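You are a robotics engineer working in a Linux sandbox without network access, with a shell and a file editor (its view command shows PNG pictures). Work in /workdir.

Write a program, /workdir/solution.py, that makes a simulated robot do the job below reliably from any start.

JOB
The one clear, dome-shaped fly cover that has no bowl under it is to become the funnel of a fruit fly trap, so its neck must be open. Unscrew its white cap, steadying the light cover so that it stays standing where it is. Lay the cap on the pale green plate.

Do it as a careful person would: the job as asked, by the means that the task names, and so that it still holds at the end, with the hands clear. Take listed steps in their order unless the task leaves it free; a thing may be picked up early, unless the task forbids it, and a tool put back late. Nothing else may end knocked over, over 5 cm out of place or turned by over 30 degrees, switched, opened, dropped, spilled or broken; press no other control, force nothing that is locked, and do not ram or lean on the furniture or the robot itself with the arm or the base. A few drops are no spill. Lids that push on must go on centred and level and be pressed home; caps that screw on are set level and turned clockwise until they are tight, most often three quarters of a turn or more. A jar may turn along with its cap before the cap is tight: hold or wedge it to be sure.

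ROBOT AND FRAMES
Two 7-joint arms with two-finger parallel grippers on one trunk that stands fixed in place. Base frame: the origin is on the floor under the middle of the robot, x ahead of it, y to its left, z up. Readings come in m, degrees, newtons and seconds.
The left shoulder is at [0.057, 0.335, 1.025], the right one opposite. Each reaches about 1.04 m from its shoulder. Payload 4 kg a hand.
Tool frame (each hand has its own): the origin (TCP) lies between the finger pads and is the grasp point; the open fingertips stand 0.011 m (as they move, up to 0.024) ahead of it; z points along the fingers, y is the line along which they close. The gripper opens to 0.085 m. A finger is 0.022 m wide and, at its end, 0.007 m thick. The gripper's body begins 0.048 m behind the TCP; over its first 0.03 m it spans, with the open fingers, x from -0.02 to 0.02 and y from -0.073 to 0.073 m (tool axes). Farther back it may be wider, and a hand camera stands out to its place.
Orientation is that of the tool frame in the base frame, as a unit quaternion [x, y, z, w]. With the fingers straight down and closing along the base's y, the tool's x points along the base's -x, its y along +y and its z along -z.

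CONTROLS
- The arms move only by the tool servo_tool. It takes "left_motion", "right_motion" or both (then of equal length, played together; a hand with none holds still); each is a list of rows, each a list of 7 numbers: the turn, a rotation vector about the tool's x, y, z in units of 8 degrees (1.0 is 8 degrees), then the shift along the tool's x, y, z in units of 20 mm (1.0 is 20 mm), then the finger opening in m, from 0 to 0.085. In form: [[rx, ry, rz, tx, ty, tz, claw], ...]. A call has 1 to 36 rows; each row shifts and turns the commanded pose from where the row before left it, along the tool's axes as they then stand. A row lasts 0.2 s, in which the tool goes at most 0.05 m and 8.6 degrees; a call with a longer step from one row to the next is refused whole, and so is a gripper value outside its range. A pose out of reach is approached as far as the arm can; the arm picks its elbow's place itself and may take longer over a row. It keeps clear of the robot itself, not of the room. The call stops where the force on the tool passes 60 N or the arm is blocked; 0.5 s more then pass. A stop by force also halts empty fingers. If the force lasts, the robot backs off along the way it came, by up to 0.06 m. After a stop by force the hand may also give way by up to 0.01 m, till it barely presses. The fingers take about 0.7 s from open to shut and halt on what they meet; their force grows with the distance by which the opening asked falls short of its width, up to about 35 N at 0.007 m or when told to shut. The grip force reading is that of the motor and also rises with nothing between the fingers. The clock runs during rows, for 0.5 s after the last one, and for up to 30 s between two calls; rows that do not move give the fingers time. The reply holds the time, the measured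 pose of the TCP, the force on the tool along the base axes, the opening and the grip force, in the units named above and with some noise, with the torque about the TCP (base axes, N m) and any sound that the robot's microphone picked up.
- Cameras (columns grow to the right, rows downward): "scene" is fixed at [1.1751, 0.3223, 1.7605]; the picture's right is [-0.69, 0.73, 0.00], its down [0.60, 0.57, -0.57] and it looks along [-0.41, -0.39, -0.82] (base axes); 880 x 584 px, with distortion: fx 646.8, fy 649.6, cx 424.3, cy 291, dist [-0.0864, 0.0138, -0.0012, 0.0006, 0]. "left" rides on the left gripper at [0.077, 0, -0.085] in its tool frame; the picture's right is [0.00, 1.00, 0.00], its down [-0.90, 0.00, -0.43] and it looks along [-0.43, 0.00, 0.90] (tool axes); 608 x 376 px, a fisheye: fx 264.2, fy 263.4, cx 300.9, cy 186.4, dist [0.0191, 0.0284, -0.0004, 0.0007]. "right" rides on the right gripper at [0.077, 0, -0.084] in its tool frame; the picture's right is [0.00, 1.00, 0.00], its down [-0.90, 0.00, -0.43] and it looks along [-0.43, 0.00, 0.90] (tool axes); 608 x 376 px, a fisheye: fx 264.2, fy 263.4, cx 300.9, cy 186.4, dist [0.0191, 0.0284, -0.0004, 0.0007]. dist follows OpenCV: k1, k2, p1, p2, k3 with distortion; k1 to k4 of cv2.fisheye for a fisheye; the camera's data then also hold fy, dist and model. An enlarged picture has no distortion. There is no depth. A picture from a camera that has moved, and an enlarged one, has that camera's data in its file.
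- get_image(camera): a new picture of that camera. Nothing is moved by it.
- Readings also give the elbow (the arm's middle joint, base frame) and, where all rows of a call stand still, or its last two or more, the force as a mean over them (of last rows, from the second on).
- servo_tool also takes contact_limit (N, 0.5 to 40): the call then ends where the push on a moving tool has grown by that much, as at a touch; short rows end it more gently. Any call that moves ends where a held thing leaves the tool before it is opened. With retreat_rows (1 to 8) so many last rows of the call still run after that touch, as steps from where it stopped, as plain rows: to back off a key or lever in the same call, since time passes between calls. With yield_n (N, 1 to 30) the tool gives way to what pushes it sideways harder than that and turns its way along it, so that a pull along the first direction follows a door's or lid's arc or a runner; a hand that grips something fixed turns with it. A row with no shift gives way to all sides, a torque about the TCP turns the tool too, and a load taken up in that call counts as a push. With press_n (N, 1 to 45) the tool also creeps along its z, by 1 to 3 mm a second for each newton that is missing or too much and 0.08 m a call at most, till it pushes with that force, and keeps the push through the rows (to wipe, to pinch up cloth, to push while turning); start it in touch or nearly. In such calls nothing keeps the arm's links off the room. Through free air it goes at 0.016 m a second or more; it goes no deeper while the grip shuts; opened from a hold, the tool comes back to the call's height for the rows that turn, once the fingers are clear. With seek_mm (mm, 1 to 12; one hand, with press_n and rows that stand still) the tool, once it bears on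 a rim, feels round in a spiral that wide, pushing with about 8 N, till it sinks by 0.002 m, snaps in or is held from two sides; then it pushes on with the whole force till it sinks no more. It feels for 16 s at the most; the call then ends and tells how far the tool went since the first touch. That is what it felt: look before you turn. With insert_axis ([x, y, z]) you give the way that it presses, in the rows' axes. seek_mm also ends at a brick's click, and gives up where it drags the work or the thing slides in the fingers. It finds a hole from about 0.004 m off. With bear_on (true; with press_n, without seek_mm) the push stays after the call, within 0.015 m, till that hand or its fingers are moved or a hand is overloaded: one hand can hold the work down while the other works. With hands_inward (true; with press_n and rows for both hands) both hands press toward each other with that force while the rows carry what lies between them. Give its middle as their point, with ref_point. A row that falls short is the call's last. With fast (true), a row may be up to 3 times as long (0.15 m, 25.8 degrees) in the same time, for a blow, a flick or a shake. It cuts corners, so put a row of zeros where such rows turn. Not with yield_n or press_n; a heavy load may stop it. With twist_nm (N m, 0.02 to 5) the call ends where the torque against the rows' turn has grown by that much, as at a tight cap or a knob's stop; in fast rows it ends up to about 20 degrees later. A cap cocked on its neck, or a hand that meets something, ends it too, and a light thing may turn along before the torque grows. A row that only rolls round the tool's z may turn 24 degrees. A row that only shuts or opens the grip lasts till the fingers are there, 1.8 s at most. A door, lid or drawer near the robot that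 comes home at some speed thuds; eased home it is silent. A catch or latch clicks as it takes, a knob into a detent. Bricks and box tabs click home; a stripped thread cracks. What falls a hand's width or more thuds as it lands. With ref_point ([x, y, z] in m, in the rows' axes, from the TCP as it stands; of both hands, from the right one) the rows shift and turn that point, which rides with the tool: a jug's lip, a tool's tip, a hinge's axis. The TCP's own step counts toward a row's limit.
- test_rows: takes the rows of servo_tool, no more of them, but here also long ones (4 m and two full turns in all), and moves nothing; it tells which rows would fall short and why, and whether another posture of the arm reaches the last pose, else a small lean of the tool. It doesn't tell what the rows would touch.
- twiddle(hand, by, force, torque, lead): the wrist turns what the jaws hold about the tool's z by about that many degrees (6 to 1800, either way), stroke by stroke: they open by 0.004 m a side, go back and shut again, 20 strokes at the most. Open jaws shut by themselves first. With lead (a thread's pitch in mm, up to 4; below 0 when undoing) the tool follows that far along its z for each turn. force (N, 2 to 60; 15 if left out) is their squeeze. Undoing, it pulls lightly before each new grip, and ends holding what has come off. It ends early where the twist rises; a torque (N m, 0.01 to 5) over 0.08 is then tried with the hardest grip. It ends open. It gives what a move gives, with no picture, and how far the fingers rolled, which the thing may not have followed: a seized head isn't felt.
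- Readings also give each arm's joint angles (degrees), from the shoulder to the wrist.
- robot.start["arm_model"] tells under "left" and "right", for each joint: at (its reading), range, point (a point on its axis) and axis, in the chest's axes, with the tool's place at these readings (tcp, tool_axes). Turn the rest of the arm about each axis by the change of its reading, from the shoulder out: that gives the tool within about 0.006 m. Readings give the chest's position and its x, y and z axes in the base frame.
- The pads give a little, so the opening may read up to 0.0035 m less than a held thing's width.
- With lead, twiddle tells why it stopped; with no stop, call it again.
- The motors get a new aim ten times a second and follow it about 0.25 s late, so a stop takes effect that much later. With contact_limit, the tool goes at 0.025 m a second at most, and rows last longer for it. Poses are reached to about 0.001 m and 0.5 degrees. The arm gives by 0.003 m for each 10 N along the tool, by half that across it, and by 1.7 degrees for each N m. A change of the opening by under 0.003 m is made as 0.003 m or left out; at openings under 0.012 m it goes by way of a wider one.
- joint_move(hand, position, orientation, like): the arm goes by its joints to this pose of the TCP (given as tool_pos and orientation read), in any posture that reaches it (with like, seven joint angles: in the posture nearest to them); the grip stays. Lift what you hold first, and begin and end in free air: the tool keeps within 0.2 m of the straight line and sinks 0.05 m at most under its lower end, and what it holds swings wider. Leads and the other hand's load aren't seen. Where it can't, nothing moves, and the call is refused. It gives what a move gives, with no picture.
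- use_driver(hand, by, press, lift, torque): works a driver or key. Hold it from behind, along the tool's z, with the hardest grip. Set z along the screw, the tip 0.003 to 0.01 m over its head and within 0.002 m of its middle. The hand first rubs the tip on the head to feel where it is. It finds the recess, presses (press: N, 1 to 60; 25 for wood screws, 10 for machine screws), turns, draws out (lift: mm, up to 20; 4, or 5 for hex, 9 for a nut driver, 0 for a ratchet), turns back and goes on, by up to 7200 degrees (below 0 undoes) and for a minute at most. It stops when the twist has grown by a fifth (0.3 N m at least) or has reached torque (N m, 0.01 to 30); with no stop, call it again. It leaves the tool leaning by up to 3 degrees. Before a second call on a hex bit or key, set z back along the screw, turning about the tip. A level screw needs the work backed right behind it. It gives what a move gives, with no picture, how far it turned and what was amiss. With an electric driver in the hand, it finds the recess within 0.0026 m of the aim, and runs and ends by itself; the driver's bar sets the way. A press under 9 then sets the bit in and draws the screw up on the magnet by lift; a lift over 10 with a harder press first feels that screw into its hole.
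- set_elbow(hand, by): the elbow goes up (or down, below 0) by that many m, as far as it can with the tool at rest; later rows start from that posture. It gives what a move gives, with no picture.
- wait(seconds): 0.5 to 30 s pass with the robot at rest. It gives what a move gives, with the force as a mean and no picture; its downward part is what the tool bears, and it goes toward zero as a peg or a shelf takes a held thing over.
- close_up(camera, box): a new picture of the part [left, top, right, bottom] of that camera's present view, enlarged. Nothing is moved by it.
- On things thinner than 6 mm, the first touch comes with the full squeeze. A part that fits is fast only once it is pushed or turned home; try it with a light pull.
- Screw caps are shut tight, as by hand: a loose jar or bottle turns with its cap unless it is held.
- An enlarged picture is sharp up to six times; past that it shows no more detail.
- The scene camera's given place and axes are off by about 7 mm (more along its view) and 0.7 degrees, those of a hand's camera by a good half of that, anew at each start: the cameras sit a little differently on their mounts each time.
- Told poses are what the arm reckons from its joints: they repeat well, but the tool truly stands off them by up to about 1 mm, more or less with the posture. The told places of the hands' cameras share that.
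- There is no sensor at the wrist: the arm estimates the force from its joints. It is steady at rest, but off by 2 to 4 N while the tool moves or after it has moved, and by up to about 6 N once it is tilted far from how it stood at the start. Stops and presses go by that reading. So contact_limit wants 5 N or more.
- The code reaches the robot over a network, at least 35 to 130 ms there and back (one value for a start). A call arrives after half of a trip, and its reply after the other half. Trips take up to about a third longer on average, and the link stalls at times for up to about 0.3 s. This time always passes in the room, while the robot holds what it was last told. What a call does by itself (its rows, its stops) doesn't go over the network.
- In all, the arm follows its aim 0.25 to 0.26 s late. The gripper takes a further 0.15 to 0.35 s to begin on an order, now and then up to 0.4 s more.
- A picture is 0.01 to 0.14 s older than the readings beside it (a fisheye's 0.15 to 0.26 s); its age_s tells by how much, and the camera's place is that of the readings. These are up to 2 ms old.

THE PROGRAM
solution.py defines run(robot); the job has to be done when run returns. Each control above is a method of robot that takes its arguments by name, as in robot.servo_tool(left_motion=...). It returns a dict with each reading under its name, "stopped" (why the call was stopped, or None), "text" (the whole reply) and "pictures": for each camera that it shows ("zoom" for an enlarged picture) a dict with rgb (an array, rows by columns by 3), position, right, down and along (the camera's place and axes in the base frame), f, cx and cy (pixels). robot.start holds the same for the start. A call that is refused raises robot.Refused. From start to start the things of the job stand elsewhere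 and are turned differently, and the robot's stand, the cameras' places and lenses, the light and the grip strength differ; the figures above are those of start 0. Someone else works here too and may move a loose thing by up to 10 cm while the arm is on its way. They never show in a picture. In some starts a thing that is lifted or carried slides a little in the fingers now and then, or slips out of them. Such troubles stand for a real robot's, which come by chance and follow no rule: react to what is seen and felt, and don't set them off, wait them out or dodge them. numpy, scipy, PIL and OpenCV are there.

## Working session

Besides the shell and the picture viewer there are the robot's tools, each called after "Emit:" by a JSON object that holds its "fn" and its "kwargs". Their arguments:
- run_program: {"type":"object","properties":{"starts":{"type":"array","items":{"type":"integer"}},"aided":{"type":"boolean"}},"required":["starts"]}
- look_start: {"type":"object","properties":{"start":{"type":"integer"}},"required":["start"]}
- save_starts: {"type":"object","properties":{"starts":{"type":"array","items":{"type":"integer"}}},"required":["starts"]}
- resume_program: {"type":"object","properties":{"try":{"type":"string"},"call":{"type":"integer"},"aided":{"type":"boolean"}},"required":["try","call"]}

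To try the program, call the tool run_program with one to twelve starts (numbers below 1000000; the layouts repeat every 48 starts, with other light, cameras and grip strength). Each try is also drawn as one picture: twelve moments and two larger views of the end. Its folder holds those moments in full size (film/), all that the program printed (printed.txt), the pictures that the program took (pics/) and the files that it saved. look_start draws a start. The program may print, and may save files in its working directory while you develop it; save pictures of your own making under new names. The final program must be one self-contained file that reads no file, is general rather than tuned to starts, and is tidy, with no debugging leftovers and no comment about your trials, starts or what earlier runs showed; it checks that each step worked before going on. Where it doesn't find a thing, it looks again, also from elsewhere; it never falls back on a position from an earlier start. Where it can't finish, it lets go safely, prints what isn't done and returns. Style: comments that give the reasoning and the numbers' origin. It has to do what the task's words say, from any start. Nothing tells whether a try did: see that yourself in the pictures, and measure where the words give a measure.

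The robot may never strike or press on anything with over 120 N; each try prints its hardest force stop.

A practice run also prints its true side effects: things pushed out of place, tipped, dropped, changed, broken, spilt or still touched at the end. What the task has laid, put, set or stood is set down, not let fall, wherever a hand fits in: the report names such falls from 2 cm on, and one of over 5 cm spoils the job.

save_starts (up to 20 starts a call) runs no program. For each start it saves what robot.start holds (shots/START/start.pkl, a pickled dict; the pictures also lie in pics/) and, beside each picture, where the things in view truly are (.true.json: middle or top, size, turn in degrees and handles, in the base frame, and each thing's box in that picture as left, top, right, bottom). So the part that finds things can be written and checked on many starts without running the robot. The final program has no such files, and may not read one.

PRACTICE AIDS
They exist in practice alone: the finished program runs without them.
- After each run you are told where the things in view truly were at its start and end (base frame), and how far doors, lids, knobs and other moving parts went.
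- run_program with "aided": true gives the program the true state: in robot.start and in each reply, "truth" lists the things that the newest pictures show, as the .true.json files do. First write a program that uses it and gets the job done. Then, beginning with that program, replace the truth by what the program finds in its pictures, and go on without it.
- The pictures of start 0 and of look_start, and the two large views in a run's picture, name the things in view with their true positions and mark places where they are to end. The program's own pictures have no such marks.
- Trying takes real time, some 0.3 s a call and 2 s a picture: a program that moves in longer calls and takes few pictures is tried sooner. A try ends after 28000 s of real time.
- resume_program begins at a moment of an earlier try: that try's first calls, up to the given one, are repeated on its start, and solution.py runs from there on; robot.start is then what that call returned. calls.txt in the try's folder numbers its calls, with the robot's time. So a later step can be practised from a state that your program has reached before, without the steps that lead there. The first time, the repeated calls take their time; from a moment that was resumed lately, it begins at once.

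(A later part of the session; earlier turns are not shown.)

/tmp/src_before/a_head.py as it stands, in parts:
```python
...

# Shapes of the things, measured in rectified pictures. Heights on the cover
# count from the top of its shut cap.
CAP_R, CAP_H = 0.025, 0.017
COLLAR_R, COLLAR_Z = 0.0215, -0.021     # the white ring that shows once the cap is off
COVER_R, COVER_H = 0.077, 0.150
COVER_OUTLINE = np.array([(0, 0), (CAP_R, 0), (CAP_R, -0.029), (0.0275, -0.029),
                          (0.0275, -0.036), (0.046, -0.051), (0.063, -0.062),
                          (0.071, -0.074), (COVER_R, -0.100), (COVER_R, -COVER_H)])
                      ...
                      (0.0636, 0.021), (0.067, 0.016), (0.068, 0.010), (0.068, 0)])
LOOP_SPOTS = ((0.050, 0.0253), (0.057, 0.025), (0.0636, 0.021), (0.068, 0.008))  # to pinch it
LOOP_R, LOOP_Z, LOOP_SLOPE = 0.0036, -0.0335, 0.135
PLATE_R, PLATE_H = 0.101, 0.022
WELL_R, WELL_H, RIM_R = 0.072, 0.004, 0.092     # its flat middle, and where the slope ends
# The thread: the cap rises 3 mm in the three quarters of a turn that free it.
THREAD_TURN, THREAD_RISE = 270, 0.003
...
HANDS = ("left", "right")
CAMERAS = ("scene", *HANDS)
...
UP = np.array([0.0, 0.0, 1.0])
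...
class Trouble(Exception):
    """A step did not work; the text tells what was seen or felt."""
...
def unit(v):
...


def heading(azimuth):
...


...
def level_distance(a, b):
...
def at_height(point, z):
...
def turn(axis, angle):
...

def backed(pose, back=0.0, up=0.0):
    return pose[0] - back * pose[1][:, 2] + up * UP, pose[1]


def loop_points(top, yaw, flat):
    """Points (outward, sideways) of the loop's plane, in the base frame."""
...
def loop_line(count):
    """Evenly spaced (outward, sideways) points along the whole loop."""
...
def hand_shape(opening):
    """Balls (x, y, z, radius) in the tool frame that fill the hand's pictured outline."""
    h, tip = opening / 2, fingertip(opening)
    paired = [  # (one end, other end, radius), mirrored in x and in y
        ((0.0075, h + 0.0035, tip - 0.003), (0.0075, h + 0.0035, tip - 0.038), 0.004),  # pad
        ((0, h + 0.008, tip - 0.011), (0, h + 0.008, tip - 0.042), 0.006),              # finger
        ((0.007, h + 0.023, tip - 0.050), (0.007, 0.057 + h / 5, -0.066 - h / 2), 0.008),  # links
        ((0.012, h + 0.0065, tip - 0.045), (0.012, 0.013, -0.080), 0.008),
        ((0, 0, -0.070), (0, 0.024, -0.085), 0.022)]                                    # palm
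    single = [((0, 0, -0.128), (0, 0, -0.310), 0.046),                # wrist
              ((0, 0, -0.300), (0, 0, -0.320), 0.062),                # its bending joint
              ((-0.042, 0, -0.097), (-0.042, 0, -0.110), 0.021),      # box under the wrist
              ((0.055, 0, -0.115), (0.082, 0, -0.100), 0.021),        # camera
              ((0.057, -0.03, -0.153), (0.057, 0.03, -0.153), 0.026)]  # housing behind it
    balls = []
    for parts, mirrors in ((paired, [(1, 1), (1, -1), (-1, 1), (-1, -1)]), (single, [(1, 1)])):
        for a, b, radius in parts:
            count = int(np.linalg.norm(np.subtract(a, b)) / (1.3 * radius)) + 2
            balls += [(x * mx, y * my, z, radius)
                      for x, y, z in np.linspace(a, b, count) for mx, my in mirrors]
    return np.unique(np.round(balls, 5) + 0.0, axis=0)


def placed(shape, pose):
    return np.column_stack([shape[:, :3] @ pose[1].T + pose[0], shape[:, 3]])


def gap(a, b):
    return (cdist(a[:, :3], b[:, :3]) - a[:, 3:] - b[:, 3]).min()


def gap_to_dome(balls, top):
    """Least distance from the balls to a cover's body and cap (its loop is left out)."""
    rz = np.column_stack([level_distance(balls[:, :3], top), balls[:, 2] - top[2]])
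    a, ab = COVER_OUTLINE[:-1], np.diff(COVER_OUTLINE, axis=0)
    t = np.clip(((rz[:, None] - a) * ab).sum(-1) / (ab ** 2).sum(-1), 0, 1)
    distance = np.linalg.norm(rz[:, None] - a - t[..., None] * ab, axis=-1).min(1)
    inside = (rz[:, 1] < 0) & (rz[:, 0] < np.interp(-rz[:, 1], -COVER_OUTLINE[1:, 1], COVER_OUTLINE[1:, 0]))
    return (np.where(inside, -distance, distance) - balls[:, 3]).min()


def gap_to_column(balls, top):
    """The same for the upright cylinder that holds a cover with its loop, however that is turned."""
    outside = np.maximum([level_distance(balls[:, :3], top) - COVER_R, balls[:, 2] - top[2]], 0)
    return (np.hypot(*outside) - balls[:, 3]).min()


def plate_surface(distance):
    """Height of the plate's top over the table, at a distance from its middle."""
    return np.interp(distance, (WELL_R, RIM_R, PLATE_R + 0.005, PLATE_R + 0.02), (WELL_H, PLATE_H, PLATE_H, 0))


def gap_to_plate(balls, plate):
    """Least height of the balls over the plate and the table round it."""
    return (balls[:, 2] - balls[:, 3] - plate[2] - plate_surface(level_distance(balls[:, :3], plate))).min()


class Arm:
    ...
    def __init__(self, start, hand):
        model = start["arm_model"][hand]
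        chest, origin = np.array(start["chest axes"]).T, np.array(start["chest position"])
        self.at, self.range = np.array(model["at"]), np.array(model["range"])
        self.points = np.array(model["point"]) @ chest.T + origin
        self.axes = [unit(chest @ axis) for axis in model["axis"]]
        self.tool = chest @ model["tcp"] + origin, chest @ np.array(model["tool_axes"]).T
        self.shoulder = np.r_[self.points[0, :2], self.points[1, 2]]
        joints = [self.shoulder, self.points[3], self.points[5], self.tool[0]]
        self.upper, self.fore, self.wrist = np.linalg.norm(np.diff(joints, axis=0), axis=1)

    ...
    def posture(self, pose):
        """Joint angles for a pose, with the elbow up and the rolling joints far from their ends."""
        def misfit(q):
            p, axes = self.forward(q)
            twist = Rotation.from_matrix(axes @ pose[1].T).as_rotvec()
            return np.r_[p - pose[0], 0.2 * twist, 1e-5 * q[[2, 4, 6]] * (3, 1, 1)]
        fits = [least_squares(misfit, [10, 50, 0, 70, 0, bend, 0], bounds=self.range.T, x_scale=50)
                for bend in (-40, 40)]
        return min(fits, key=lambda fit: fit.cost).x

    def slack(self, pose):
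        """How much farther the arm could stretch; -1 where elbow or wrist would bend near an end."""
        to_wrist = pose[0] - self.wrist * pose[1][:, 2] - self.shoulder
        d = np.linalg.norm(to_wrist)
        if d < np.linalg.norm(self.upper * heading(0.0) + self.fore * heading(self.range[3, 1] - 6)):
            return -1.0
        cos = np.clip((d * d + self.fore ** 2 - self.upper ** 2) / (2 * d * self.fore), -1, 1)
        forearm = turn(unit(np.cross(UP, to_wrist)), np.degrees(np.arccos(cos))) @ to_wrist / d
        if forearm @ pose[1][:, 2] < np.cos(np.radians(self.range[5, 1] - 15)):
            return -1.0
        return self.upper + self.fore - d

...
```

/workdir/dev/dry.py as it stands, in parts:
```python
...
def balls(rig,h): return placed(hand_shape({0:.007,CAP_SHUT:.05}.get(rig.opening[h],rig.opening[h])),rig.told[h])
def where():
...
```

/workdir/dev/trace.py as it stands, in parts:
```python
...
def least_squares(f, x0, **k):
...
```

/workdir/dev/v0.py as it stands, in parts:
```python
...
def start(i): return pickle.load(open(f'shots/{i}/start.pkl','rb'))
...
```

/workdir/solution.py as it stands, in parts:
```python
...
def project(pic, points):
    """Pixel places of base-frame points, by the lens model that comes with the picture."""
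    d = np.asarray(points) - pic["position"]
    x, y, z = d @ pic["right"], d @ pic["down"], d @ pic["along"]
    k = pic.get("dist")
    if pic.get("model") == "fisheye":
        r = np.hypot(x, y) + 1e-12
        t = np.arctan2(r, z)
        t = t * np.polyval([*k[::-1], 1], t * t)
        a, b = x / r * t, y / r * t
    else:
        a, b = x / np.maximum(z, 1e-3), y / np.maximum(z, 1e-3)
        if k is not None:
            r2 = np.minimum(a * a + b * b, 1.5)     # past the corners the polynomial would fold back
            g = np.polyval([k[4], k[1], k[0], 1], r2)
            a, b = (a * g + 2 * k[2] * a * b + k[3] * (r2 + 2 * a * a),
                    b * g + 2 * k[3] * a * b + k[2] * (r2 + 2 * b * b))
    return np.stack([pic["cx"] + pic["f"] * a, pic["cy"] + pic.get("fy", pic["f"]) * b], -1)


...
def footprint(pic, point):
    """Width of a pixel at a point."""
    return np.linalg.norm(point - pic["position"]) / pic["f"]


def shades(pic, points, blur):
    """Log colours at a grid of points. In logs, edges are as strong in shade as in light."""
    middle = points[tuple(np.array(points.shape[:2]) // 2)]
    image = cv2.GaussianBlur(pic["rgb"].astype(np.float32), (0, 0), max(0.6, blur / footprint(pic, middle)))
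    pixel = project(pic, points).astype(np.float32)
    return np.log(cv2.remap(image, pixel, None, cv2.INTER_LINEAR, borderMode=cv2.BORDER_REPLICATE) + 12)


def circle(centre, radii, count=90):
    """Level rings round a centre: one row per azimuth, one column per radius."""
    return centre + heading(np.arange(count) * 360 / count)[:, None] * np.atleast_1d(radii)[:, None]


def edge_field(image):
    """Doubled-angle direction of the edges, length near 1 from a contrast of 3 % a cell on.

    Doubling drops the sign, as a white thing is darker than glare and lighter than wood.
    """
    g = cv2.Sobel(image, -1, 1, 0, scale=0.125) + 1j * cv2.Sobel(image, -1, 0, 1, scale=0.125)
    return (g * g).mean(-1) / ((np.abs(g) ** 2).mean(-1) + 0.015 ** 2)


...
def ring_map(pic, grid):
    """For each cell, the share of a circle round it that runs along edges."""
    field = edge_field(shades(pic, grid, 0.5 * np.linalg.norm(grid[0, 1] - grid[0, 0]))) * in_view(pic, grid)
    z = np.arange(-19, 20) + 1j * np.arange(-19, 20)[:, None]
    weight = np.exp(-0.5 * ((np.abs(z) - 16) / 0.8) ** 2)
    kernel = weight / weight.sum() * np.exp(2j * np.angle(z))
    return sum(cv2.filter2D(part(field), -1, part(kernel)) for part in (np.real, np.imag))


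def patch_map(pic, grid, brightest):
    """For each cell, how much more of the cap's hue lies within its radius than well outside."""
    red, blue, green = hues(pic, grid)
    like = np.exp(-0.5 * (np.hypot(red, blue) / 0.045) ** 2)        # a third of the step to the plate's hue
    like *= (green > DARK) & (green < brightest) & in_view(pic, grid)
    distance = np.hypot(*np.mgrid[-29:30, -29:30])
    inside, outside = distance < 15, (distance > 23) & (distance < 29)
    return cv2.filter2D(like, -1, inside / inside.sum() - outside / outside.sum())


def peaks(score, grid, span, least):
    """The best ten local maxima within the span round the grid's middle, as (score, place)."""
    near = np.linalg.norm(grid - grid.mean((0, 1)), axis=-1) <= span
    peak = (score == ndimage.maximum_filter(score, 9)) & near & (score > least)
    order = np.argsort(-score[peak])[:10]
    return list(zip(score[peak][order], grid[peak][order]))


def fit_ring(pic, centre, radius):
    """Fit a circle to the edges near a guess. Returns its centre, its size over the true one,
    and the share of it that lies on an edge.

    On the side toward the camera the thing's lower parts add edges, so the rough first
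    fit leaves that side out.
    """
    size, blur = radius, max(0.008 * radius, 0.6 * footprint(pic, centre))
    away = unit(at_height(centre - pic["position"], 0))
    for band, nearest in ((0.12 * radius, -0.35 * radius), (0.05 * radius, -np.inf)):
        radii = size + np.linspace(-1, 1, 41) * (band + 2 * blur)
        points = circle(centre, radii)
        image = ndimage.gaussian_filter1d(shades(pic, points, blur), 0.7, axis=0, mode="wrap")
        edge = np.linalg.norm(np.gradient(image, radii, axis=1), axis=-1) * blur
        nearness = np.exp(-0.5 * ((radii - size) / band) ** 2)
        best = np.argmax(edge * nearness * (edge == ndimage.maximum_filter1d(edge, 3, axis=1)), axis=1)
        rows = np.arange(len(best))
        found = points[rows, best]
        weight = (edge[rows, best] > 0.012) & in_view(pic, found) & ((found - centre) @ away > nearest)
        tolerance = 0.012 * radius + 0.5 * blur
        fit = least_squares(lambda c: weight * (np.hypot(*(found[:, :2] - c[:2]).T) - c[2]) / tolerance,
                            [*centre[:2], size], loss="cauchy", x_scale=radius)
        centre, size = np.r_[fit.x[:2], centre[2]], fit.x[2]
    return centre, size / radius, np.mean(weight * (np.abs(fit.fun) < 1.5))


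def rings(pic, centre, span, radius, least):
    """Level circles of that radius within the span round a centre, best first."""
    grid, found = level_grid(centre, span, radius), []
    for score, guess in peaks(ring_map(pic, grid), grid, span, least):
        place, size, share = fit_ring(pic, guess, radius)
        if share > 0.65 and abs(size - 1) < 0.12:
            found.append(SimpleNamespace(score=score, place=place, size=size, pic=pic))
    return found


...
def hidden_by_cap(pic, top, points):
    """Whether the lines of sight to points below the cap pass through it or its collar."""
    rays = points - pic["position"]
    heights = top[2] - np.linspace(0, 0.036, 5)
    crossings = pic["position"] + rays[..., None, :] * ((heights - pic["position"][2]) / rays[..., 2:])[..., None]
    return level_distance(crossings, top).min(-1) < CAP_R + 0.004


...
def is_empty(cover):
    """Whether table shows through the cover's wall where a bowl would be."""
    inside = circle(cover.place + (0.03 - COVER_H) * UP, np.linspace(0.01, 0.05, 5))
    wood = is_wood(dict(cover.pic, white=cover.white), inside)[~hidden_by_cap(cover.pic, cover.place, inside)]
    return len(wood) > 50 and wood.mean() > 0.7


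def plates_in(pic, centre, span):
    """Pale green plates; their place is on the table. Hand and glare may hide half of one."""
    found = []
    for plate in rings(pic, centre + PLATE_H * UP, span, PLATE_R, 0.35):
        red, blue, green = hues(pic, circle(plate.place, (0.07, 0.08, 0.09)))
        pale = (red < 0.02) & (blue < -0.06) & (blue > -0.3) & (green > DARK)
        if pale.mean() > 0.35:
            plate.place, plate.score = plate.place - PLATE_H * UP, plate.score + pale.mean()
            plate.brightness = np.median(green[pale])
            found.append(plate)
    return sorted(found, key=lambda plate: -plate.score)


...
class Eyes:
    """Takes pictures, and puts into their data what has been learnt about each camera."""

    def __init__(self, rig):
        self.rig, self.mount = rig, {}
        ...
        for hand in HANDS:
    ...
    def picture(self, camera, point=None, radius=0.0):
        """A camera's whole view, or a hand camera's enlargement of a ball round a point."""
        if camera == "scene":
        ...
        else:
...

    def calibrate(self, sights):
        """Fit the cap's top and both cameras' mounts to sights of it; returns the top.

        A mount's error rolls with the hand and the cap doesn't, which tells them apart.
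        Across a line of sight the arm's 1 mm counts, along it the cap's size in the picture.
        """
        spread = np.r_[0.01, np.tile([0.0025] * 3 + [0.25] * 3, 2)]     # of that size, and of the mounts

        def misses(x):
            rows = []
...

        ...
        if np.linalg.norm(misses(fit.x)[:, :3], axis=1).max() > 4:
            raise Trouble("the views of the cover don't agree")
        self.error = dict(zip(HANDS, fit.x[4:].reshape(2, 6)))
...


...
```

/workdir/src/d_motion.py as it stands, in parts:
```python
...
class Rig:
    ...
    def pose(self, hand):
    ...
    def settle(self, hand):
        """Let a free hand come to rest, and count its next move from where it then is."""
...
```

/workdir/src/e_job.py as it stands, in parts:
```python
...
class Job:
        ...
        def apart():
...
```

```bash
cd /workdir && awk 'length>100' src/*.py | wc -l; awk 'length>100{print FILENAME":"FNR}' src/*.py | cut -d: -f1 | uniq -c; cat dev/r1.py | head -40; cat dev/r2.py | head -40
```

```text
77
      6 src/a_head.py
     28 src/b_vision.py
     15 src/c_plan.py
      5 src/d_motion.py
     23 src/e_job.py
exec(open('dev/p.py').read())
import re,pickle
old=fit_ring
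def new(pic, centre, radius, FAR=-0.35):
    size, blur = radius, max(0.008 * radius, 0.6 * footprint(pic, centre))
    for band, far in ((0.12 * radius, FAR), (0.05 * radius, -2)):
        radii = size + np.linspace(-1, 1, 41) * (band + 2 * blur)
        points = circle(centre, radii)
        image = ndimage.gaussian_filter1d(shades(pic, points, blur), 0.7, axis=0, mode="wrap")
        edge = np.linalg.norm(np.gradient(image, radii, axis=1), axis=-1) * blur
        nearness = np.exp(-0.5 * ((radii - size) / band) ** 2)
        best = np.argmax(edge * nearness * (edge == ndimage.maximum_filter1d(edge, 3, axis=1)), axis=1)
        rows = np.arange(len(best))
        found = points[rows, best]
        weight = (edge[rows, best] > 0.012) * in_view(pic, found)
        weight = weight * ((found - centre) @ unit(at_height(centre - pic['position'], 0)) > far * radius)
        tolerance = 0.012 * radius + 0.5 * blur
        fit = least_squares(lambda c: weight * (np.hypot(*(found[:, :2] - c[:2]).T) - c[2]) / tolerance,
                            [*centre[:2], size], loss="cauchy", x_scale=radius)
        centre, size = np.r_[fit.x[:2], centre[2]], fit.x[2]
    return centre, size / radius, np.mean(weight * (np.abs(fit.fun) < 1.5))
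out=[]
for d in sorted(glob.glob('runs/018_*')+glob.glob('runs/021_*')+glob.glob('runs/020_*')):
    t=open(d+'/trace.txt').read()
    top=np.array(re.search(r'measure_cover  top \[([^]]*)\]',t).group(1).split(),float)
    n=8+len(re.findall('## cap_on_cover',t.split('lift_off')[0].split('Trouble')[0]))
    for i,f in enumerate(sorted(glob.glob(d+'/pics/*zoom.png'))[:n]):
        pic=load(f); g=level_grid(top,.02,CAP_R); pk=peaks(ring_map(pic,g),g,.02,.3)
        e=pic['position']-top; tan=np.hypot(*e[:2])/e[2]
        if not pk: out.append((f,i,tan,e[2],0,0,0,0,0,0)); continue
        a,b=old(pic,pk[0][1],CAP_R),new(pic,pk[0][1],CAP_R)
        out.append((f,i,tan,e[2],pk[0][0],a[1],a[2],b[1],b[2],1e3*np.linalg.norm(a[0]-b[0])))
pickle.dump(out,open('/tmp/r1.pkl','wb'))
A=np.array([o[1:] for o in out])
for lo,hi in ((0,.1),(.1,.2),(.2,.3),(.3,.45),(.45,.7),(.7,1.1),(1.1,9)):
  for near in (0,1):
    B=A[(A[:,1]>=lo)&(A[:,1]<hi)&((A[:,2]<.16)==near)]
    if len(B): print(lo,hi,'near' if near else 'far ',len(B),'map min %.2f'%B[:,3].min(),'old size %.3f sd %.3f share min %.2f mean %.2f'%(B[:,4].mean(),B[:,4].std(),B[:,5].min(),B[:,5].mean()),'new size %.3f sd %.3f share min %.2f mean %.2f'%(B[:,6].mean(),B[:,6].std(),B[:,7].min(),B[:,7].mean()),'d max %.1f'%B[:,8].max())
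for o in out:
    if min(o[6],o[8])<.7 or o[9]>.7: print(o[0][5:],np.round(o[1:],2))
exec(open('dev/p.py').read())
def truth(i): return {x['name']:x for x in json.load(open(f'shots/{i%48}/pics/000_scene.true.json'))['things']}
rng=np.random.default_rng(0)
for d in sorted(sum([glob.glob(f'runs/{a}_*') for a in sys.argv[1:]],[])):
    t=truth(int(d.split('start')[1])); plate=np.r_[t['green side plate']['centre'][:2],.75]; top=np.r_[t['dip bowl cover']['centre'][:2],.9]
    res=[]
    for f in sorted(glob.glob(d+'/pics/*zoom.png')):
        pic=corrected(f); pic['white']=(0,.01)
        u=project(pic,plate); h,w=pic['rgb'].shape[:2]
        if abs(u[0]/w-.5)>.12 or abs(u[1]/h-.5)>.25 or footprint(pic,plate)*w<.3: continue
        e=[]
        for k in range(3):
            p=rings(pic,plate+[*rng.normal(0,.005,2),PLATE_H],.13,PLATE_R,.35)
            e.append(level_distance(p[0].place,plate)*1e3 if p else 99)
        res.append('%s:%.0f'%(os.path.basename(f)[:3],max(e)))
    wide=[]
    for f in sorted(glob.glob(d+'/pics/00[1-9]*.png')+glob.glob(d+'/pics/01[01]*.png')):
        if 'zoom' in f: continue
        pic=load(f); c=[x for x in covers_in(pic,np.array([.7,0,.9]),.75,True) if is_empty(x)]; p=plates_in(pic,np.array([.7,0,.75]),.75)
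        wide.append(os.path.basename(f)[4]+' '+','.join('%.1f/%.0f'%(x.score,1e3*level_distance(x.place,top)) for x in c)+'|'+','.join('%.1f/%.0f'%(x.score,1e3*level_distance(x.place,plate)) for x in p))
    print(d[5:],*res,'  ',*wide,flush=True)
```

```bash
cd /workdir && rm -rf /tmp/src_fix && cp -r src /tmp/src_fix && (python dev/dry.py 0 > /tmp/ref0.txt & python dev/dry.py 1 > /tmp/ref1.txt; wait); python - <<'E'
def sub(f,a,b):
    s=open(f).read(); assert s.count(a)==1,(f,a,s.count(a)); open(f,'w').write(s.replace(a,b))
f='src/a_head.py'
sub(f,'''LOOP_SPOTS = ((0.050, 0.0253), (0.057, 0.025), (0.0636, 0.021), (0.068, 0.008))  # to pinch it
LOOP_R, LOOP_Z, LOOP_SLOPE = 0.0036, -0.0335, 0.135
''','''LOOP_R, LOOP_Z, LOOP_SLOPE = 0.0036, -0.0335, 0.135
# Places on that line to pinch it, far enough out for a finger between loop and dome.
LOOP_SPOTS = ((0.050, 0.0253), (0.057, 0.025), (0.0636, 0.021), (0.068, 0.008))
''')
sub(f,'''    paired = [  # (one end, other end, radius), mirrored in x and in y
        ((0.0075, h + 0.0035, tip - 0.003), (0.0075, h + 0.0035, tip - 0.038), 0.004),  # pad
        ((0, h + 0.008, tip - 0.011), (0, h + 0.008, tip - 0.042), 0.006),              # finger
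        ((0.007, h + 0.023, tip - 0.050), (0.007, 0.057 + h / 5, -0.066 - h / 2), 0.008),  # links
        ((0.012, h + 0.0065, tip - 0.045), (0.012, 0.013, -0.080), 0.008),
        ((0, 0, -0.070), (0, 0.024, -0.085), 0.022)]                                    # palm
    single = [((0, 0, -0.128), (0, 0, -0.310), 0.046),                # wrist
              ((0, 0, -0.300), (0, 0, -0.320), 0.062),                # its bending joint
              ((-0.042, 0, -0.097), (-0.042, 0, -0.110), 0.021),      # box under the wrist
              ((0.055, 0, -0.115), (0.082, 0, -0.100), 0.021),        # camera
''','''    paired = [  # (one end, other end, radius), mirrored in x and in y
        ((0.0075, h + 0.0035, tip - 0.003), (0.0075, h + 0.0035, tip - 0.038), 0.004),     # pad
        ((0, h + 0.008, tip - 0.011), (0, h + 0.008, tip - 0.042), 0.006),                 # finger
        ((0.007, h + 0.023, tip - 0.050), (0.007, 0.057 + h / 5, -0.066 - h / 2), 0.008),  # links
        ((0.012, h + 0.0065, tip - 0.045), (0.012, 0.013, -0.080), 0.008),
        ((0, 0, -0.070), (0, 0.024, -0.085), 0.022)]                                       # palm
    single = [((0, 0, -0.128), (0, 0, -0.310), 0.046),                 # wrist
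              ((0, 0, -0.300), (0, 0, -0.320), 0.062),                 # its bending joint
              ((-0.042, 0, -0.097), (-0.042, 0, -0.110), 0.021),       # box under the wrist
              ((0.055, 0, -0.115), (0.082, 0, -0.100), 0.021),         # camera
''')
sub(f,'''def placed(shape, pose):
''','''def placed(shape, pose):
    """A hand's balls in the base frame."""
''')
sub(f,'''def gap(a, b):
''','''def gap(a, b):
    """Least distance between two sets of balls."""
''')
sub(f,'''    inside = (rz[:, 1] < 0) & (rz[:, 0] < np.interp(-rz[:, 1], -COVER_OUTLINE[1:, 1], COVER_OUTLINE[1:, 0]))
''','''    wall = np.interp(-rz[:, 1], -COVER_OUTLINE[1:, 1], COVER_OUTLINE[1:, 0])
    inside = (rz[:, 1] < 0) & (rz[:, 0] < wall)
''')
sub(f,'''"""The same for the upright cylinder that holds a cover with its loop, however that is turned."""''','''"""The same for the upright cylinder that holds a cover with its loop, however turned."""''')
sub(f,'''    """Height of the plate's top over the table, at a distance from its middle."""
    return np.interp(distance, (WELL_R, RIM_R, PLATE_R + 0.005, PLATE_R + 0.02), (WELL_H, PLATE_H, PLATE_H, 0))
''','''    """Height of the plate's top over the table at a distance from its middle, with a margin."""
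    return np.interp(distance, (WELL_R, RIM_R, PLATE_R + 0.005, PLATE_R + 0.02),
                     (WELL_H, PLATE_H, PLATE_H, 0))
''')
sub(f,'''    return (balls[:, 2] - balls[:, 3] - plate[2] - plate_surface(level_distance(balls[:, :3], plate))).min()
''','''    surface = plate[2] + plate_surface(level_distance(balls[:, :3], plate))
    return (balls[:, 2] - balls[:, 3] - surface).min()
''')
sub(f,'''"""Joint angles for a pose, with the elbow up and the rolling joints far from their ends."""''','''"""Joint angles for a pose, with the elbow up and the rolling joints near their middle."""''')
sub(f,'''        fits = [least_squares(misfit, [10, 50, 0, 70, 0, bend, 0], bounds=self.range.T, x_scale=50)
                for bend in (-40, 40)]
''','''
        fits = [least_squares(misfit, [10, 50, 0, 70, 0, bend, 0], bounds=self.range.T, x_scale=50)
                for bend in (-40, 40)]      # the wrist bent either way
''')
sub(f,'''        """How much farther the arm could stretch; -1 where elbow or wrist would bend near an end."""
''','''        """How much farther the arm could stretch; -1 where elbow or wrist would be near an end."""
''')
sub(f,'''        if d < np.linalg.norm(self.upper * heading(0.0) + self.fore * heading(self.range[3, 1] - 6)):
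''','''        folded = self.upper * heading(0.0) + self.fore * heading(self.range[3, 1] - 6)
        if d < np.linalg.norm(folded):
''')
sub(f,'''def backed(pose, back=0.0, up=0.0):
''','''def backed(pose, back=0.0, up=0.0):
    """The pose drawn back along its fingers and raised."""
''')
E
cat > src/b_vision.py <<'E'
# ---------------------------------------------------------------- pictures

BLACK = 12                      # added before the log, so that grain in the dark makes no edges
DARK = np.log(BLACK + 35)       # the black fingers stay under 35 of 255, white things over it


def project(pic, points):
    """Pixel places of base-frame points, by the lens model that comes with the picture."""
    d = np.asarray(points) - pic["position"]
    x, y, z = d @ pic["right"], d @ pic["down"], d @ pic["along"]
    k = pic.get("dist")
    if pic.get("model") == "fisheye":
        r = np.hypot(x, y) + 1e-12
        t = np.arctan2(r, z)
        t = t * np.polyval([*k[::-1], 1], t * t)
        a, b = x / r * t, y / r * t
    else:
        a, b = x / np.maximum(z, 1e-3), y / np.maximum(z, 1e-3)
        if k is not None:
            r2 = np.minimum(a * a + b * b, 1.5)     # past the corners the polynomial folds back
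            g = np.polyval([k[4], k[1], k[0], 1], r2)
            a, b = (a * g + 2 * k[2] * a * b + k[3] * (r2 + 2 * a * a),
                    b * g + 2 * k[3] * a * b + k[2] * (r2 + 2 * b * b))
    return np.stack([pic["cx"] + pic["f"] * a, pic["cy"] + pic.get("fy", pic["f"]) * b], -1)


def in_view(pic, points):
    pixel = project(pic, points)
    return np.all((pixel > 1) & (pixel < np.array(pic["rgb"].shape[1::-1]) - 2), axis=-1)


def eye_distance(pic, point):
    return np.linalg.norm(point - pic["position"])


def footprint(pic, point):
    """Width of a pixel at a point."""
    return eye_distance(pic, point) / pic["f"]


def shades(pic, points, blur):
    """Log colours at a grid of points. In logs, edges are as strong in shade as in light."""
    middle = points[tuple(np.array(points.shape[:2]) // 2)]
    sigma = max(0.6, blur / footprint(pic, middle))
    image = cv2.GaussianBlur(pic["rgb"].astype(np.float32), (0, 0), sigma)
    pixel = project(pic, points).astype(np.float32)
    colours = cv2.remap(image, pixel, None, cv2.INTER_LINEAR, borderMode=cv2.BORDER_REPLICATE)
    return np.log(colours + BLACK)


def hues(pic, points):
    """Red and blue over green (logs), less those of the cap in that camera; and green itself."""
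    r, g, b = np.moveaxis(shades(pic, points, 0.001), -1, 0)
    return r - g - pic["white"][0], b - g - pic["white"][1], g


def is_wood(pic, points):
    """Wood lacks about as much blue as it has red to spare; carpet, cloth and bowls don't."""
    red, blue, _ = hues(pic, points)
    return (red > 0.05) & (-blue > 0.7 * red) & in_view(pic, points)


def circle(centre, radii, count=90):
    """Level rings round a centre: one row per azimuth, one column per radius."""
    directions = heading(np.arange(count) * 360 / count)
    return centre + directions[:, None] * np.atleast_1d(radii)[:, None]


def edge_field(image):
    """Doubled-angle direction of the edges, length near 1 from a contrast of 3 % a cell on.

    Doubling drops the sign, as a white thing is darker than glare and lighter than wood.
    """
    g = cv2.Sobel(image, -1, 1, 0, scale=0.125) + 1j * cv2.Sobel(image, -1, 0, 1, scale=0.125)
    return (g * g).mean(-1) / ((np.abs(g) ** 2).mean(-1) + 0.015 ** 2)


def level_grid(centre, span, radius):
    """Level grid that holds any circle within the span round a centre; 16 cells to its radius."""
    half = int(16 * span / radius) + 30
    steps = np.arange(-half, half + 1) * radius / 16
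    return centre + np.stack([*np.meshgrid(steps, steps), np.zeros((len(steps),) * 2)], -1)


def ring_map(pic, grid):
    """For each cell, the share of a circle round it that runs along edges."""
    cell = np.linalg.norm(grid[0, 1] - grid[0, 0])
    field = edge_field(shades(pic, grid, 0.5 * cell)) * in_view(pic, grid)
    z = np.arange(-19, 20) + 1j * np.arange(-19, 20)[:, None]
    weight = np.exp(-0.5 * ((np.abs(z) - 16) / 0.8) ** 2)
    kernel = weight / weight.sum() * np.exp(2j * np.angle(z))
    return sum(cv2.filter2D(part(field), -1, part(kernel)) for part in (np.real, np.imag))


def patch_map(pic, grid, brightest):
    """For each cell, how much more of the cap's hue lies within its radius than well outside."""
    red, blue, green = hues(pic, grid)
    like = np.exp(-0.5 * (np.hypot(red, blue) / 0.045) ** 2)    # a third of the way to pale green
    like *= (green > DARK) & (green < brightest) & in_view(pic, grid)
    distance = np.hypot(*np.mgrid[-29:30, -29:30])
    inside, outside = distance < 15, (distance > 23) & (distance < 29)
    return cv2.filter2D(like, -1, inside / inside.sum() - outside / outside.sum())


def peaks(score, grid, span, least):
    """The best ten local maxima within the span round the grid's middle, as (score, place)."""
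    near = np.linalg.norm(grid - grid.mean((0, 1)), axis=-1) <= span
    peak = (score == ndimage.maximum_filter(score, 9)) & near & (score > least)
    order = np.argsort(-score[peak])[:10]
    return list(zip(score[peak][order], grid[peak][order]))


def best_first(finds):
    return sorted(finds, key=lambda find: -find.score)


def fit_ring(pic, centre, radius):
    """Fit a circle to the edges near a guess.

    Returns its centre, its size over the true one, and the share of it that lies on an edge.
    On the side toward the camera the thing's lower parts add edges, so the rough first fit
    leaves that side out.
    """
    size, blur = radius, max(0.008 * radius, 0.6 * footprint(pic, centre))
    away = unit(at_height(centre - pic["position"], 0))
    tolerance = 0.012 * radius + 0.5 * blur
    for band, nearest in ((0.12 * radius, -0.35 * radius), (0.05 * radius, -np.inf)):
        radii = size + np.linspace(-1, 1, 41) * (band + 2 * blur)
        points = circle(centre, radii)
        image = ndimage.gaussian_filter1d(shades(pic, points, blur), 0.7, axis=0, mode="wrap")
        edge = np.linalg.norm(np.gradient(image, radii, axis=1), axis=-1) * blur
        crest = edge == ndimage.maximum_filter1d(edge, 3, axis=1)
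        nearness = np.exp(-0.5 * ((radii - size) / band) ** 2)
        best = np.arange(len(edge)), np.argmax(edge * nearness * crest, axis=1)
        found = points[best]
        # An edge counts from a step of 3 %, which the blur spreads to 0.012 a sigma.
        used = (edge[best] > 0.012) & in_view(pic, found) & ((found - centre) @ away > nearest)
        fit = least_squares(
            lambda c: used * (np.hypot(*(found[:, :2] - c[:2]).T) - c[2]) / tolerance,
            [*centre[:2], size], loss="cauchy", x_scale=radius)
        centre, size = np.r_[fit.x[:2], centre[2]], fit.x[2]
    return centre, size / radius, np.mean(used * (np.abs(fit.fun) < 1.5))


def rings(pic, centre, span, radius, least, least_share=0.65):
    """Level circles of that radius within the span round a centre, best first.

    Edges that only happen to lie so make up 0.6 of a circle at the most.
    """
    grid, found = level_grid(centre, span, radius), []
    for score, guess in peaks(ring_map(pic, grid), grid, span, least):
        place, size, share = fit_ring(pic, guess, radius)
        if share > least_share and abs(size - 1) < 0.12:
            found.append(SimpleNamespace(score=score, place=place, size=size, pic=pic))
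    return found


def hidden_by_cap(pic, top, points):
    """Whether the lines of sight to points below the cap pass through it or its collar."""
    eye = pic["position"]
    rays, heights = points - eye, top[2] - np.linspace(0, 0.036, 5)
    crossings = eye + rays[..., None, :] * ((heights - eye[2]) / rays[..., 2:])[..., None]
    return level_distance(crossings, top).min(-1) < CAP_R + 0.004


def loop_scores(pic, top, yaws):
    """For each yaw, the share of the loop's two edges that is seen; hidden parts count a third.

    The edges are sought in a plane across the line of sight, with points as complex numbers.
    """
    cell = 0.0008
    steps = np.arange(-110, 111) * cell
    centre = top + LOOP_Z * UP
    view = unit(centre - pic["position"])
    across = unit(np.cross(view, UP))
    axes = np.array([across, np.cross(view, across)])
    grid = centre + np.stack(np.meshgrid(steps, steps), -1) @ axes
    field = edge_field(shades(pic, grid, 0.6 * cell)) * in_view(pic, grid)
    tube = np.array([loop_points(top, yaw, loop_line(40)) for yaw in yaws])
    rays = tube - pic["position"]
    scale = eye_distance(pic, centre) / (rays @ view)
    middle = (rays * scale[..., None]) @ axes.T @ (1, 1j)
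    normal = 1j * np.gradient(middle, axis=1)
    normal /= np.abs(normal)
    seen = 0
    for side in (1, -1):
        at = (middle + side * LOOP_R * scale * normal - steps[0] * (1 + 1j)) / cell
        edges = ndimage.map_coordinates(field, [at.imag, at.real], order=1)
        seen += np.real(edges * np.conj(normal) ** 2) / 2
    return np.where(hidden_by_cap(pic, top, tube), 0.33, seen).mean(1)


def covers_in(pic, top, span, shut):
    """Covers, known by their loop and by the round of their cap or, if open, of their collar."""
    radius, z = (CAP_R, 0) if shut else (COLLAR_R, COLLAR_Z)
    found = []
    for cover in rings(pic, top + z * UP, span, radius, 0.5):
        red, blue, green = np.median(hues(pic, circle(cover.place, (0.007, 0.017))), axis=(1, 2))
        white = max(abs(red), abs(blue)) <= 0.13 and green >= DARK      # up to a colour cast
        if shut and not white:
            continue
        cover.place, cover.shut = cover.place - z * UP, shut
        cover.white = np.add(pic["white"], (red, blue))
        cover.loop = loop_scores(pic, cover.place, np.arange(360))
        cover.score += cover.loop.max()
        if cover.loop.max() > 0.45:     # well over what a hidden loop gets
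            found.append(cover)
    return best_first(found)


def is_empty(cover):
    """Whether table shows through the cover's wall where a bowl would be."""
    inside = circle(cover.place + (0.03 - COVER_H) * UP, np.linspace(0.01, 0.05, 5))
    seen = ~hidden_by_cap(cover.pic, cover.place, inside)
    wood = is_wood(dict(cover.pic, white=cover.white), inside)[seen]
    return len(wood) > 50 and wood.mean() > 0.7     # glare on the wall may take the rest


def plates_in(pic, centre, span):
    """Pale green plates; their place is on the table. Hand and glare may hide half of one."""
    found = []
    for plate in rings(pic, centre + PLATE_H * UP, span, PLATE_R, 0.35):
        red, blue, green = hues(pic, circle(plate.place, (0.07, 0.08, 0.09)))
        # Pale green has some 14 % less blue than the cap, and no more red.
        pale = (red < 0.02) & (blue < -0.06) & (blue > -0.3) & (green > DARK)
        if pale.mean() > 0.35:
            plate.place, plate.score = plate.place - PLATE_H * UP, plate.score + pale.mean()
            plate.brightness = np.median(green[pale])
            found.append(plate)
    return best_first(found)


def caps_in(pic, centre, span, brightest=np.inf):
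    """Loose caps. Their hue tells them where they lie aslant or upturned and the round is poor."""
    grid, found = level_grid(centre, span, CAP_R), []
    both = ring_map(pic, grid) + patch_map(pic, grid - CAP_H / 2 * UP, brightest)
    for score, guess in peaks(both, grid, span, 0.9):       # either cue alone gives 1 at the most
        place, _, share = fit_ring(pic, guess, CAP_R)
        found.append(SimpleNamespace(score=score, place=place if share > 0.8 else guess, pic=pic))
    return found


def agreed(finds):
    """The find that the pictures back best, as the nearest camera has it, and their total score."""
    def backers(find):      # the scene camera's errors come to 4 cm on the table
        near = [other for other in finds if level_distance(other.place, find.place) < 0.045]
        return {id(other.pic): other for other in best_first(near)[::-1]}.values()  # one a picture

    def total(group):
        return sum(find.score for find in group)

    group = max(map(backers, finds), key=total, default=[])
    return min(group, key=lambda find: eye_distance(find.pic, find.place), default=None), total(group)


def reposed(pic, position, rotation):
    """A picture's data with the camera put in another place and turned."""
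    axes = {name: rotation @ pic[name] for name in ("right", "down", "along")}
    return dict(pic, position=position, **axes)


class Eyes:
    """Takes pictures, and puts into their data what has been learnt about each camera."""

    def __init__(self, rig):
        self.rig, self.mount = rig, {}
        self.white = dict.fromkeys(CAMERAS, (0.0, 0.0))     # the cap's hue
        self.error = dict.fromkeys(HANDS, np.zeros(6))      # a mount's shift and turn, tool axes
        for hand in HANDS:
            (p, axes), pic = rig.pose(hand), rig.robot.start["pictures"][hand]
            self.mount[hand] = reposed(pic, (pic["position"] - p) @ axes, axes.T)

    def picture(self, camera, point=None, radius=0.0):
        """A camera's whole view, or a hand camera's enlargement of a ball round a point."""
        robot = self.rig.robot
        if camera == "scene":
            pic = robot.get_image(camera=camera)["pictures"][camera]
            return dict(pic, camera=camera, white=self.white[camera])
        self.rig.settle(camera)     # a picture is a quarter of a second older than its pose
        (p, axes), mount, error = self.rig.pose(camera), self.mount[camera], self.error[camera]
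        lens = reposed(mount, p + axes @ mount["position"], axes)
        if point is not None and in_view(lens, point):
            size = np.array(lens["rgb"].shape[1::-1]) - 1
            half = min(lens["f"] * np.arctan(radius / eye_distance(lens, point)), size[1] / 2)
            middle = np.clip(project(lens, point), half, size - half)
            box = np.r_[middle - half, middle + half].astype(int).tolist()
            pic = robot.close_up(camera=camera, box=box)["pictures"]["zoom"]
        else:
            pic = robot.get_image(camera=camera)["pictures"][camera]
        pic = reposed(pic, pic["position"] + axes @ error[:3], turn(axes @ error[3:], 1))
        return dict(pic, camera=camera, white=self.white[camera], tool_axes=axes)

    def calibrate(self, sights):
        """Fit the cap's top and both cameras' mounts to sights of it; returns the top.

        A mount's error rolls with the hand and the cap doesn't, which tells them apart.
        Across a line of sight the arm's 1 mm counts, along it the cap's size in the picture,
        good to 1 %. The unknowns are the top, the error of that size, and the mounts' errors,
        whose spread is their stated 4 mm and 0.4 degrees, shared among three axes.
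        """
        spread = np.r_[0.01, np.tile([0.0025] * 3 + [0.25] * 3, 2)]

        def errors(x):
            return dict(zip(HANDS, x[4:].reshape(2, 6)))

        def misses(x):
            rows = []
            for sight in sights:
                eye, axes, hand = (sight.pic[key] for key in ("position", "tool_axes", "camera"))
                error = errors(x)[hand] - self.error[hand]
                ray = turn(axes @ error[3:], 1) @ (sight.place - eye) * (1 + x[3]) / sight.size
                miss = eye + axes @ error[:3] + ray - x[:3]
                along = miss @ unit(ray)
                across = miss - along * unit(ray)
                rows.append([*across / 0.0008, along / (0.01 * np.linalg.norm(ray))])
            return np.array(rows)

        fit = least_squares(lambda x: np.r_[misses(x).ravel(), x[3:] / spread],
                            np.r_[sights[0].place, np.zeros(13)],
                            x_scale=np.r_[[0.001] * 3, spread])
        if np.linalg.norm(misses(fit.x)[:, :3], axis=1).max() > 4:      # times the expected miss
            raise Trouble("the views of the cover don't agree")
        self.error = errors(fit.x)
        return fit.x[:3]


E
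python - <<'E'
def sub(f,a,b):
    s=open(f).read(); assert s.count(a)==1,(f,a,s.count(a)); open(f,'w').write(s.replace(a,b))
sub('/workdir/src/b_vision.py','''    return min(group, key=lambda find: eye_distance(find.pic, find.place), default=None), total(group)
''','''    nearest = min(group, key=lambda find: eye_distance(find.pic, find.place), default=None)
    return nearest, total(group)
''')
E
awk 'length>100{print FILENAME":"FNR": "length": "$0}' src/[abcd]*.py; tail -3 src/a_head.py | cat -A | cut -c1-60;  tail -3 src/c_plan.py | cat -A | cut -c1-60
```

```text
src/c_plan.py:12: 108:     return loop_points(top, yaw, spot) - (fingertip(0) - 0.009) * z, np.column_stack([np.cross(y, z), y, z])
src/c_plan.py:93: 108:             direct = 25 if can_lay(arms, turner, dip, plate) else -15 * (turner == nearer_hand(arms, plate))
src/c_plan.py:95: 101:                 gaps = np.array([-1 if balls is None else gap(balls, grip.balls) for balls in sweep])
src/c_plan.py:98: 102:                     ends = [min(gaps[i], 0.02) - 1e-4 * abs(i - len(gaps) // 2) for i in run[[0, -1]]]
src/c_plan.py:106: 101:                     best = SimpleNamespace(merit=merit, holder=holder, turner=turner, spot=grip.spot,
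src/c_plan.py:155: 108:     """To over the goal. The cap keeps 2 cm over the plate's rim, but over the cover while it is near it."""
src/c_plan.py:156: 108:     shape, twist = hand_shape(2 * CAP_R), Rotation.from_matrix(goal[1] @ start[1].T).as_rotvec(degrees=True)
src/c_plan.py:166: 101:     near = ndimage.binary_dilation([gap_to_column(placed(shape, pose), top) < 0.014 for pose in low])
src/c_plan.py:172: 106:     """Poses in which the shut fingertips pass 4 mm over the rim and push the cap off it into the well."""
src/c_plan.py:174: 104:     corner = at_height(cap, plate[2] + PLATE_H + 0.004) + 0.011 * axes[:, 0] - fingertip(0) * axes[:, 2]
src/c_plan.py:177: 101:     if arm.slack(way[0]) < 0.005 or gap_to_column(placed(hand_shape(PICK_OPEN), way[0]), top) < 0.02:
src/c_plan.py:183: 102:     """Grip on a cap on the table, swung aside till it clears cover, plate and other hand; or None."""
src/c_plan.py:190: 105:                 and gap_to_plate(balls, plate) > -0.002 and (other is None or gap(balls, other) > 0.02)):
src/c_plan.py:196: 109:     """Hand and dip that take the cap off the table: the flattest grip of the hand nearer the plate first."""
src/c_plan.py:218: 106:                                               for pose in carrying_way(arms[giver], start, leave, top)))):
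src/d_motion.py:22: 107:             reply = self.robot.servo_tool(**{hand + "_motion": np.array(rows[i:i + 36]).tolist()}, **stops)
src/d_motion.py:36: 106:                 rows.append([*twist / count / 8, *axes.T @ (goal - p) / count / 0.02, self.opening[hand]])
src/d_motion.py:48: 105:         """A slow move toward things, which ends at a push well over the force reading's error of 4 N."""
src/d_motion.py:57: 105:         """Whether the shut fingers have halted on a thing of that radius; the pads give up to 3.5 mm."""
src/d_motion.py:83: 103:             # A way that bulges too far as a whole goes in two halves, which meet on the straight line.
        return azimuth_of(point - self.shoulder)$
$
$
                yield spot, leave$
$
$
```

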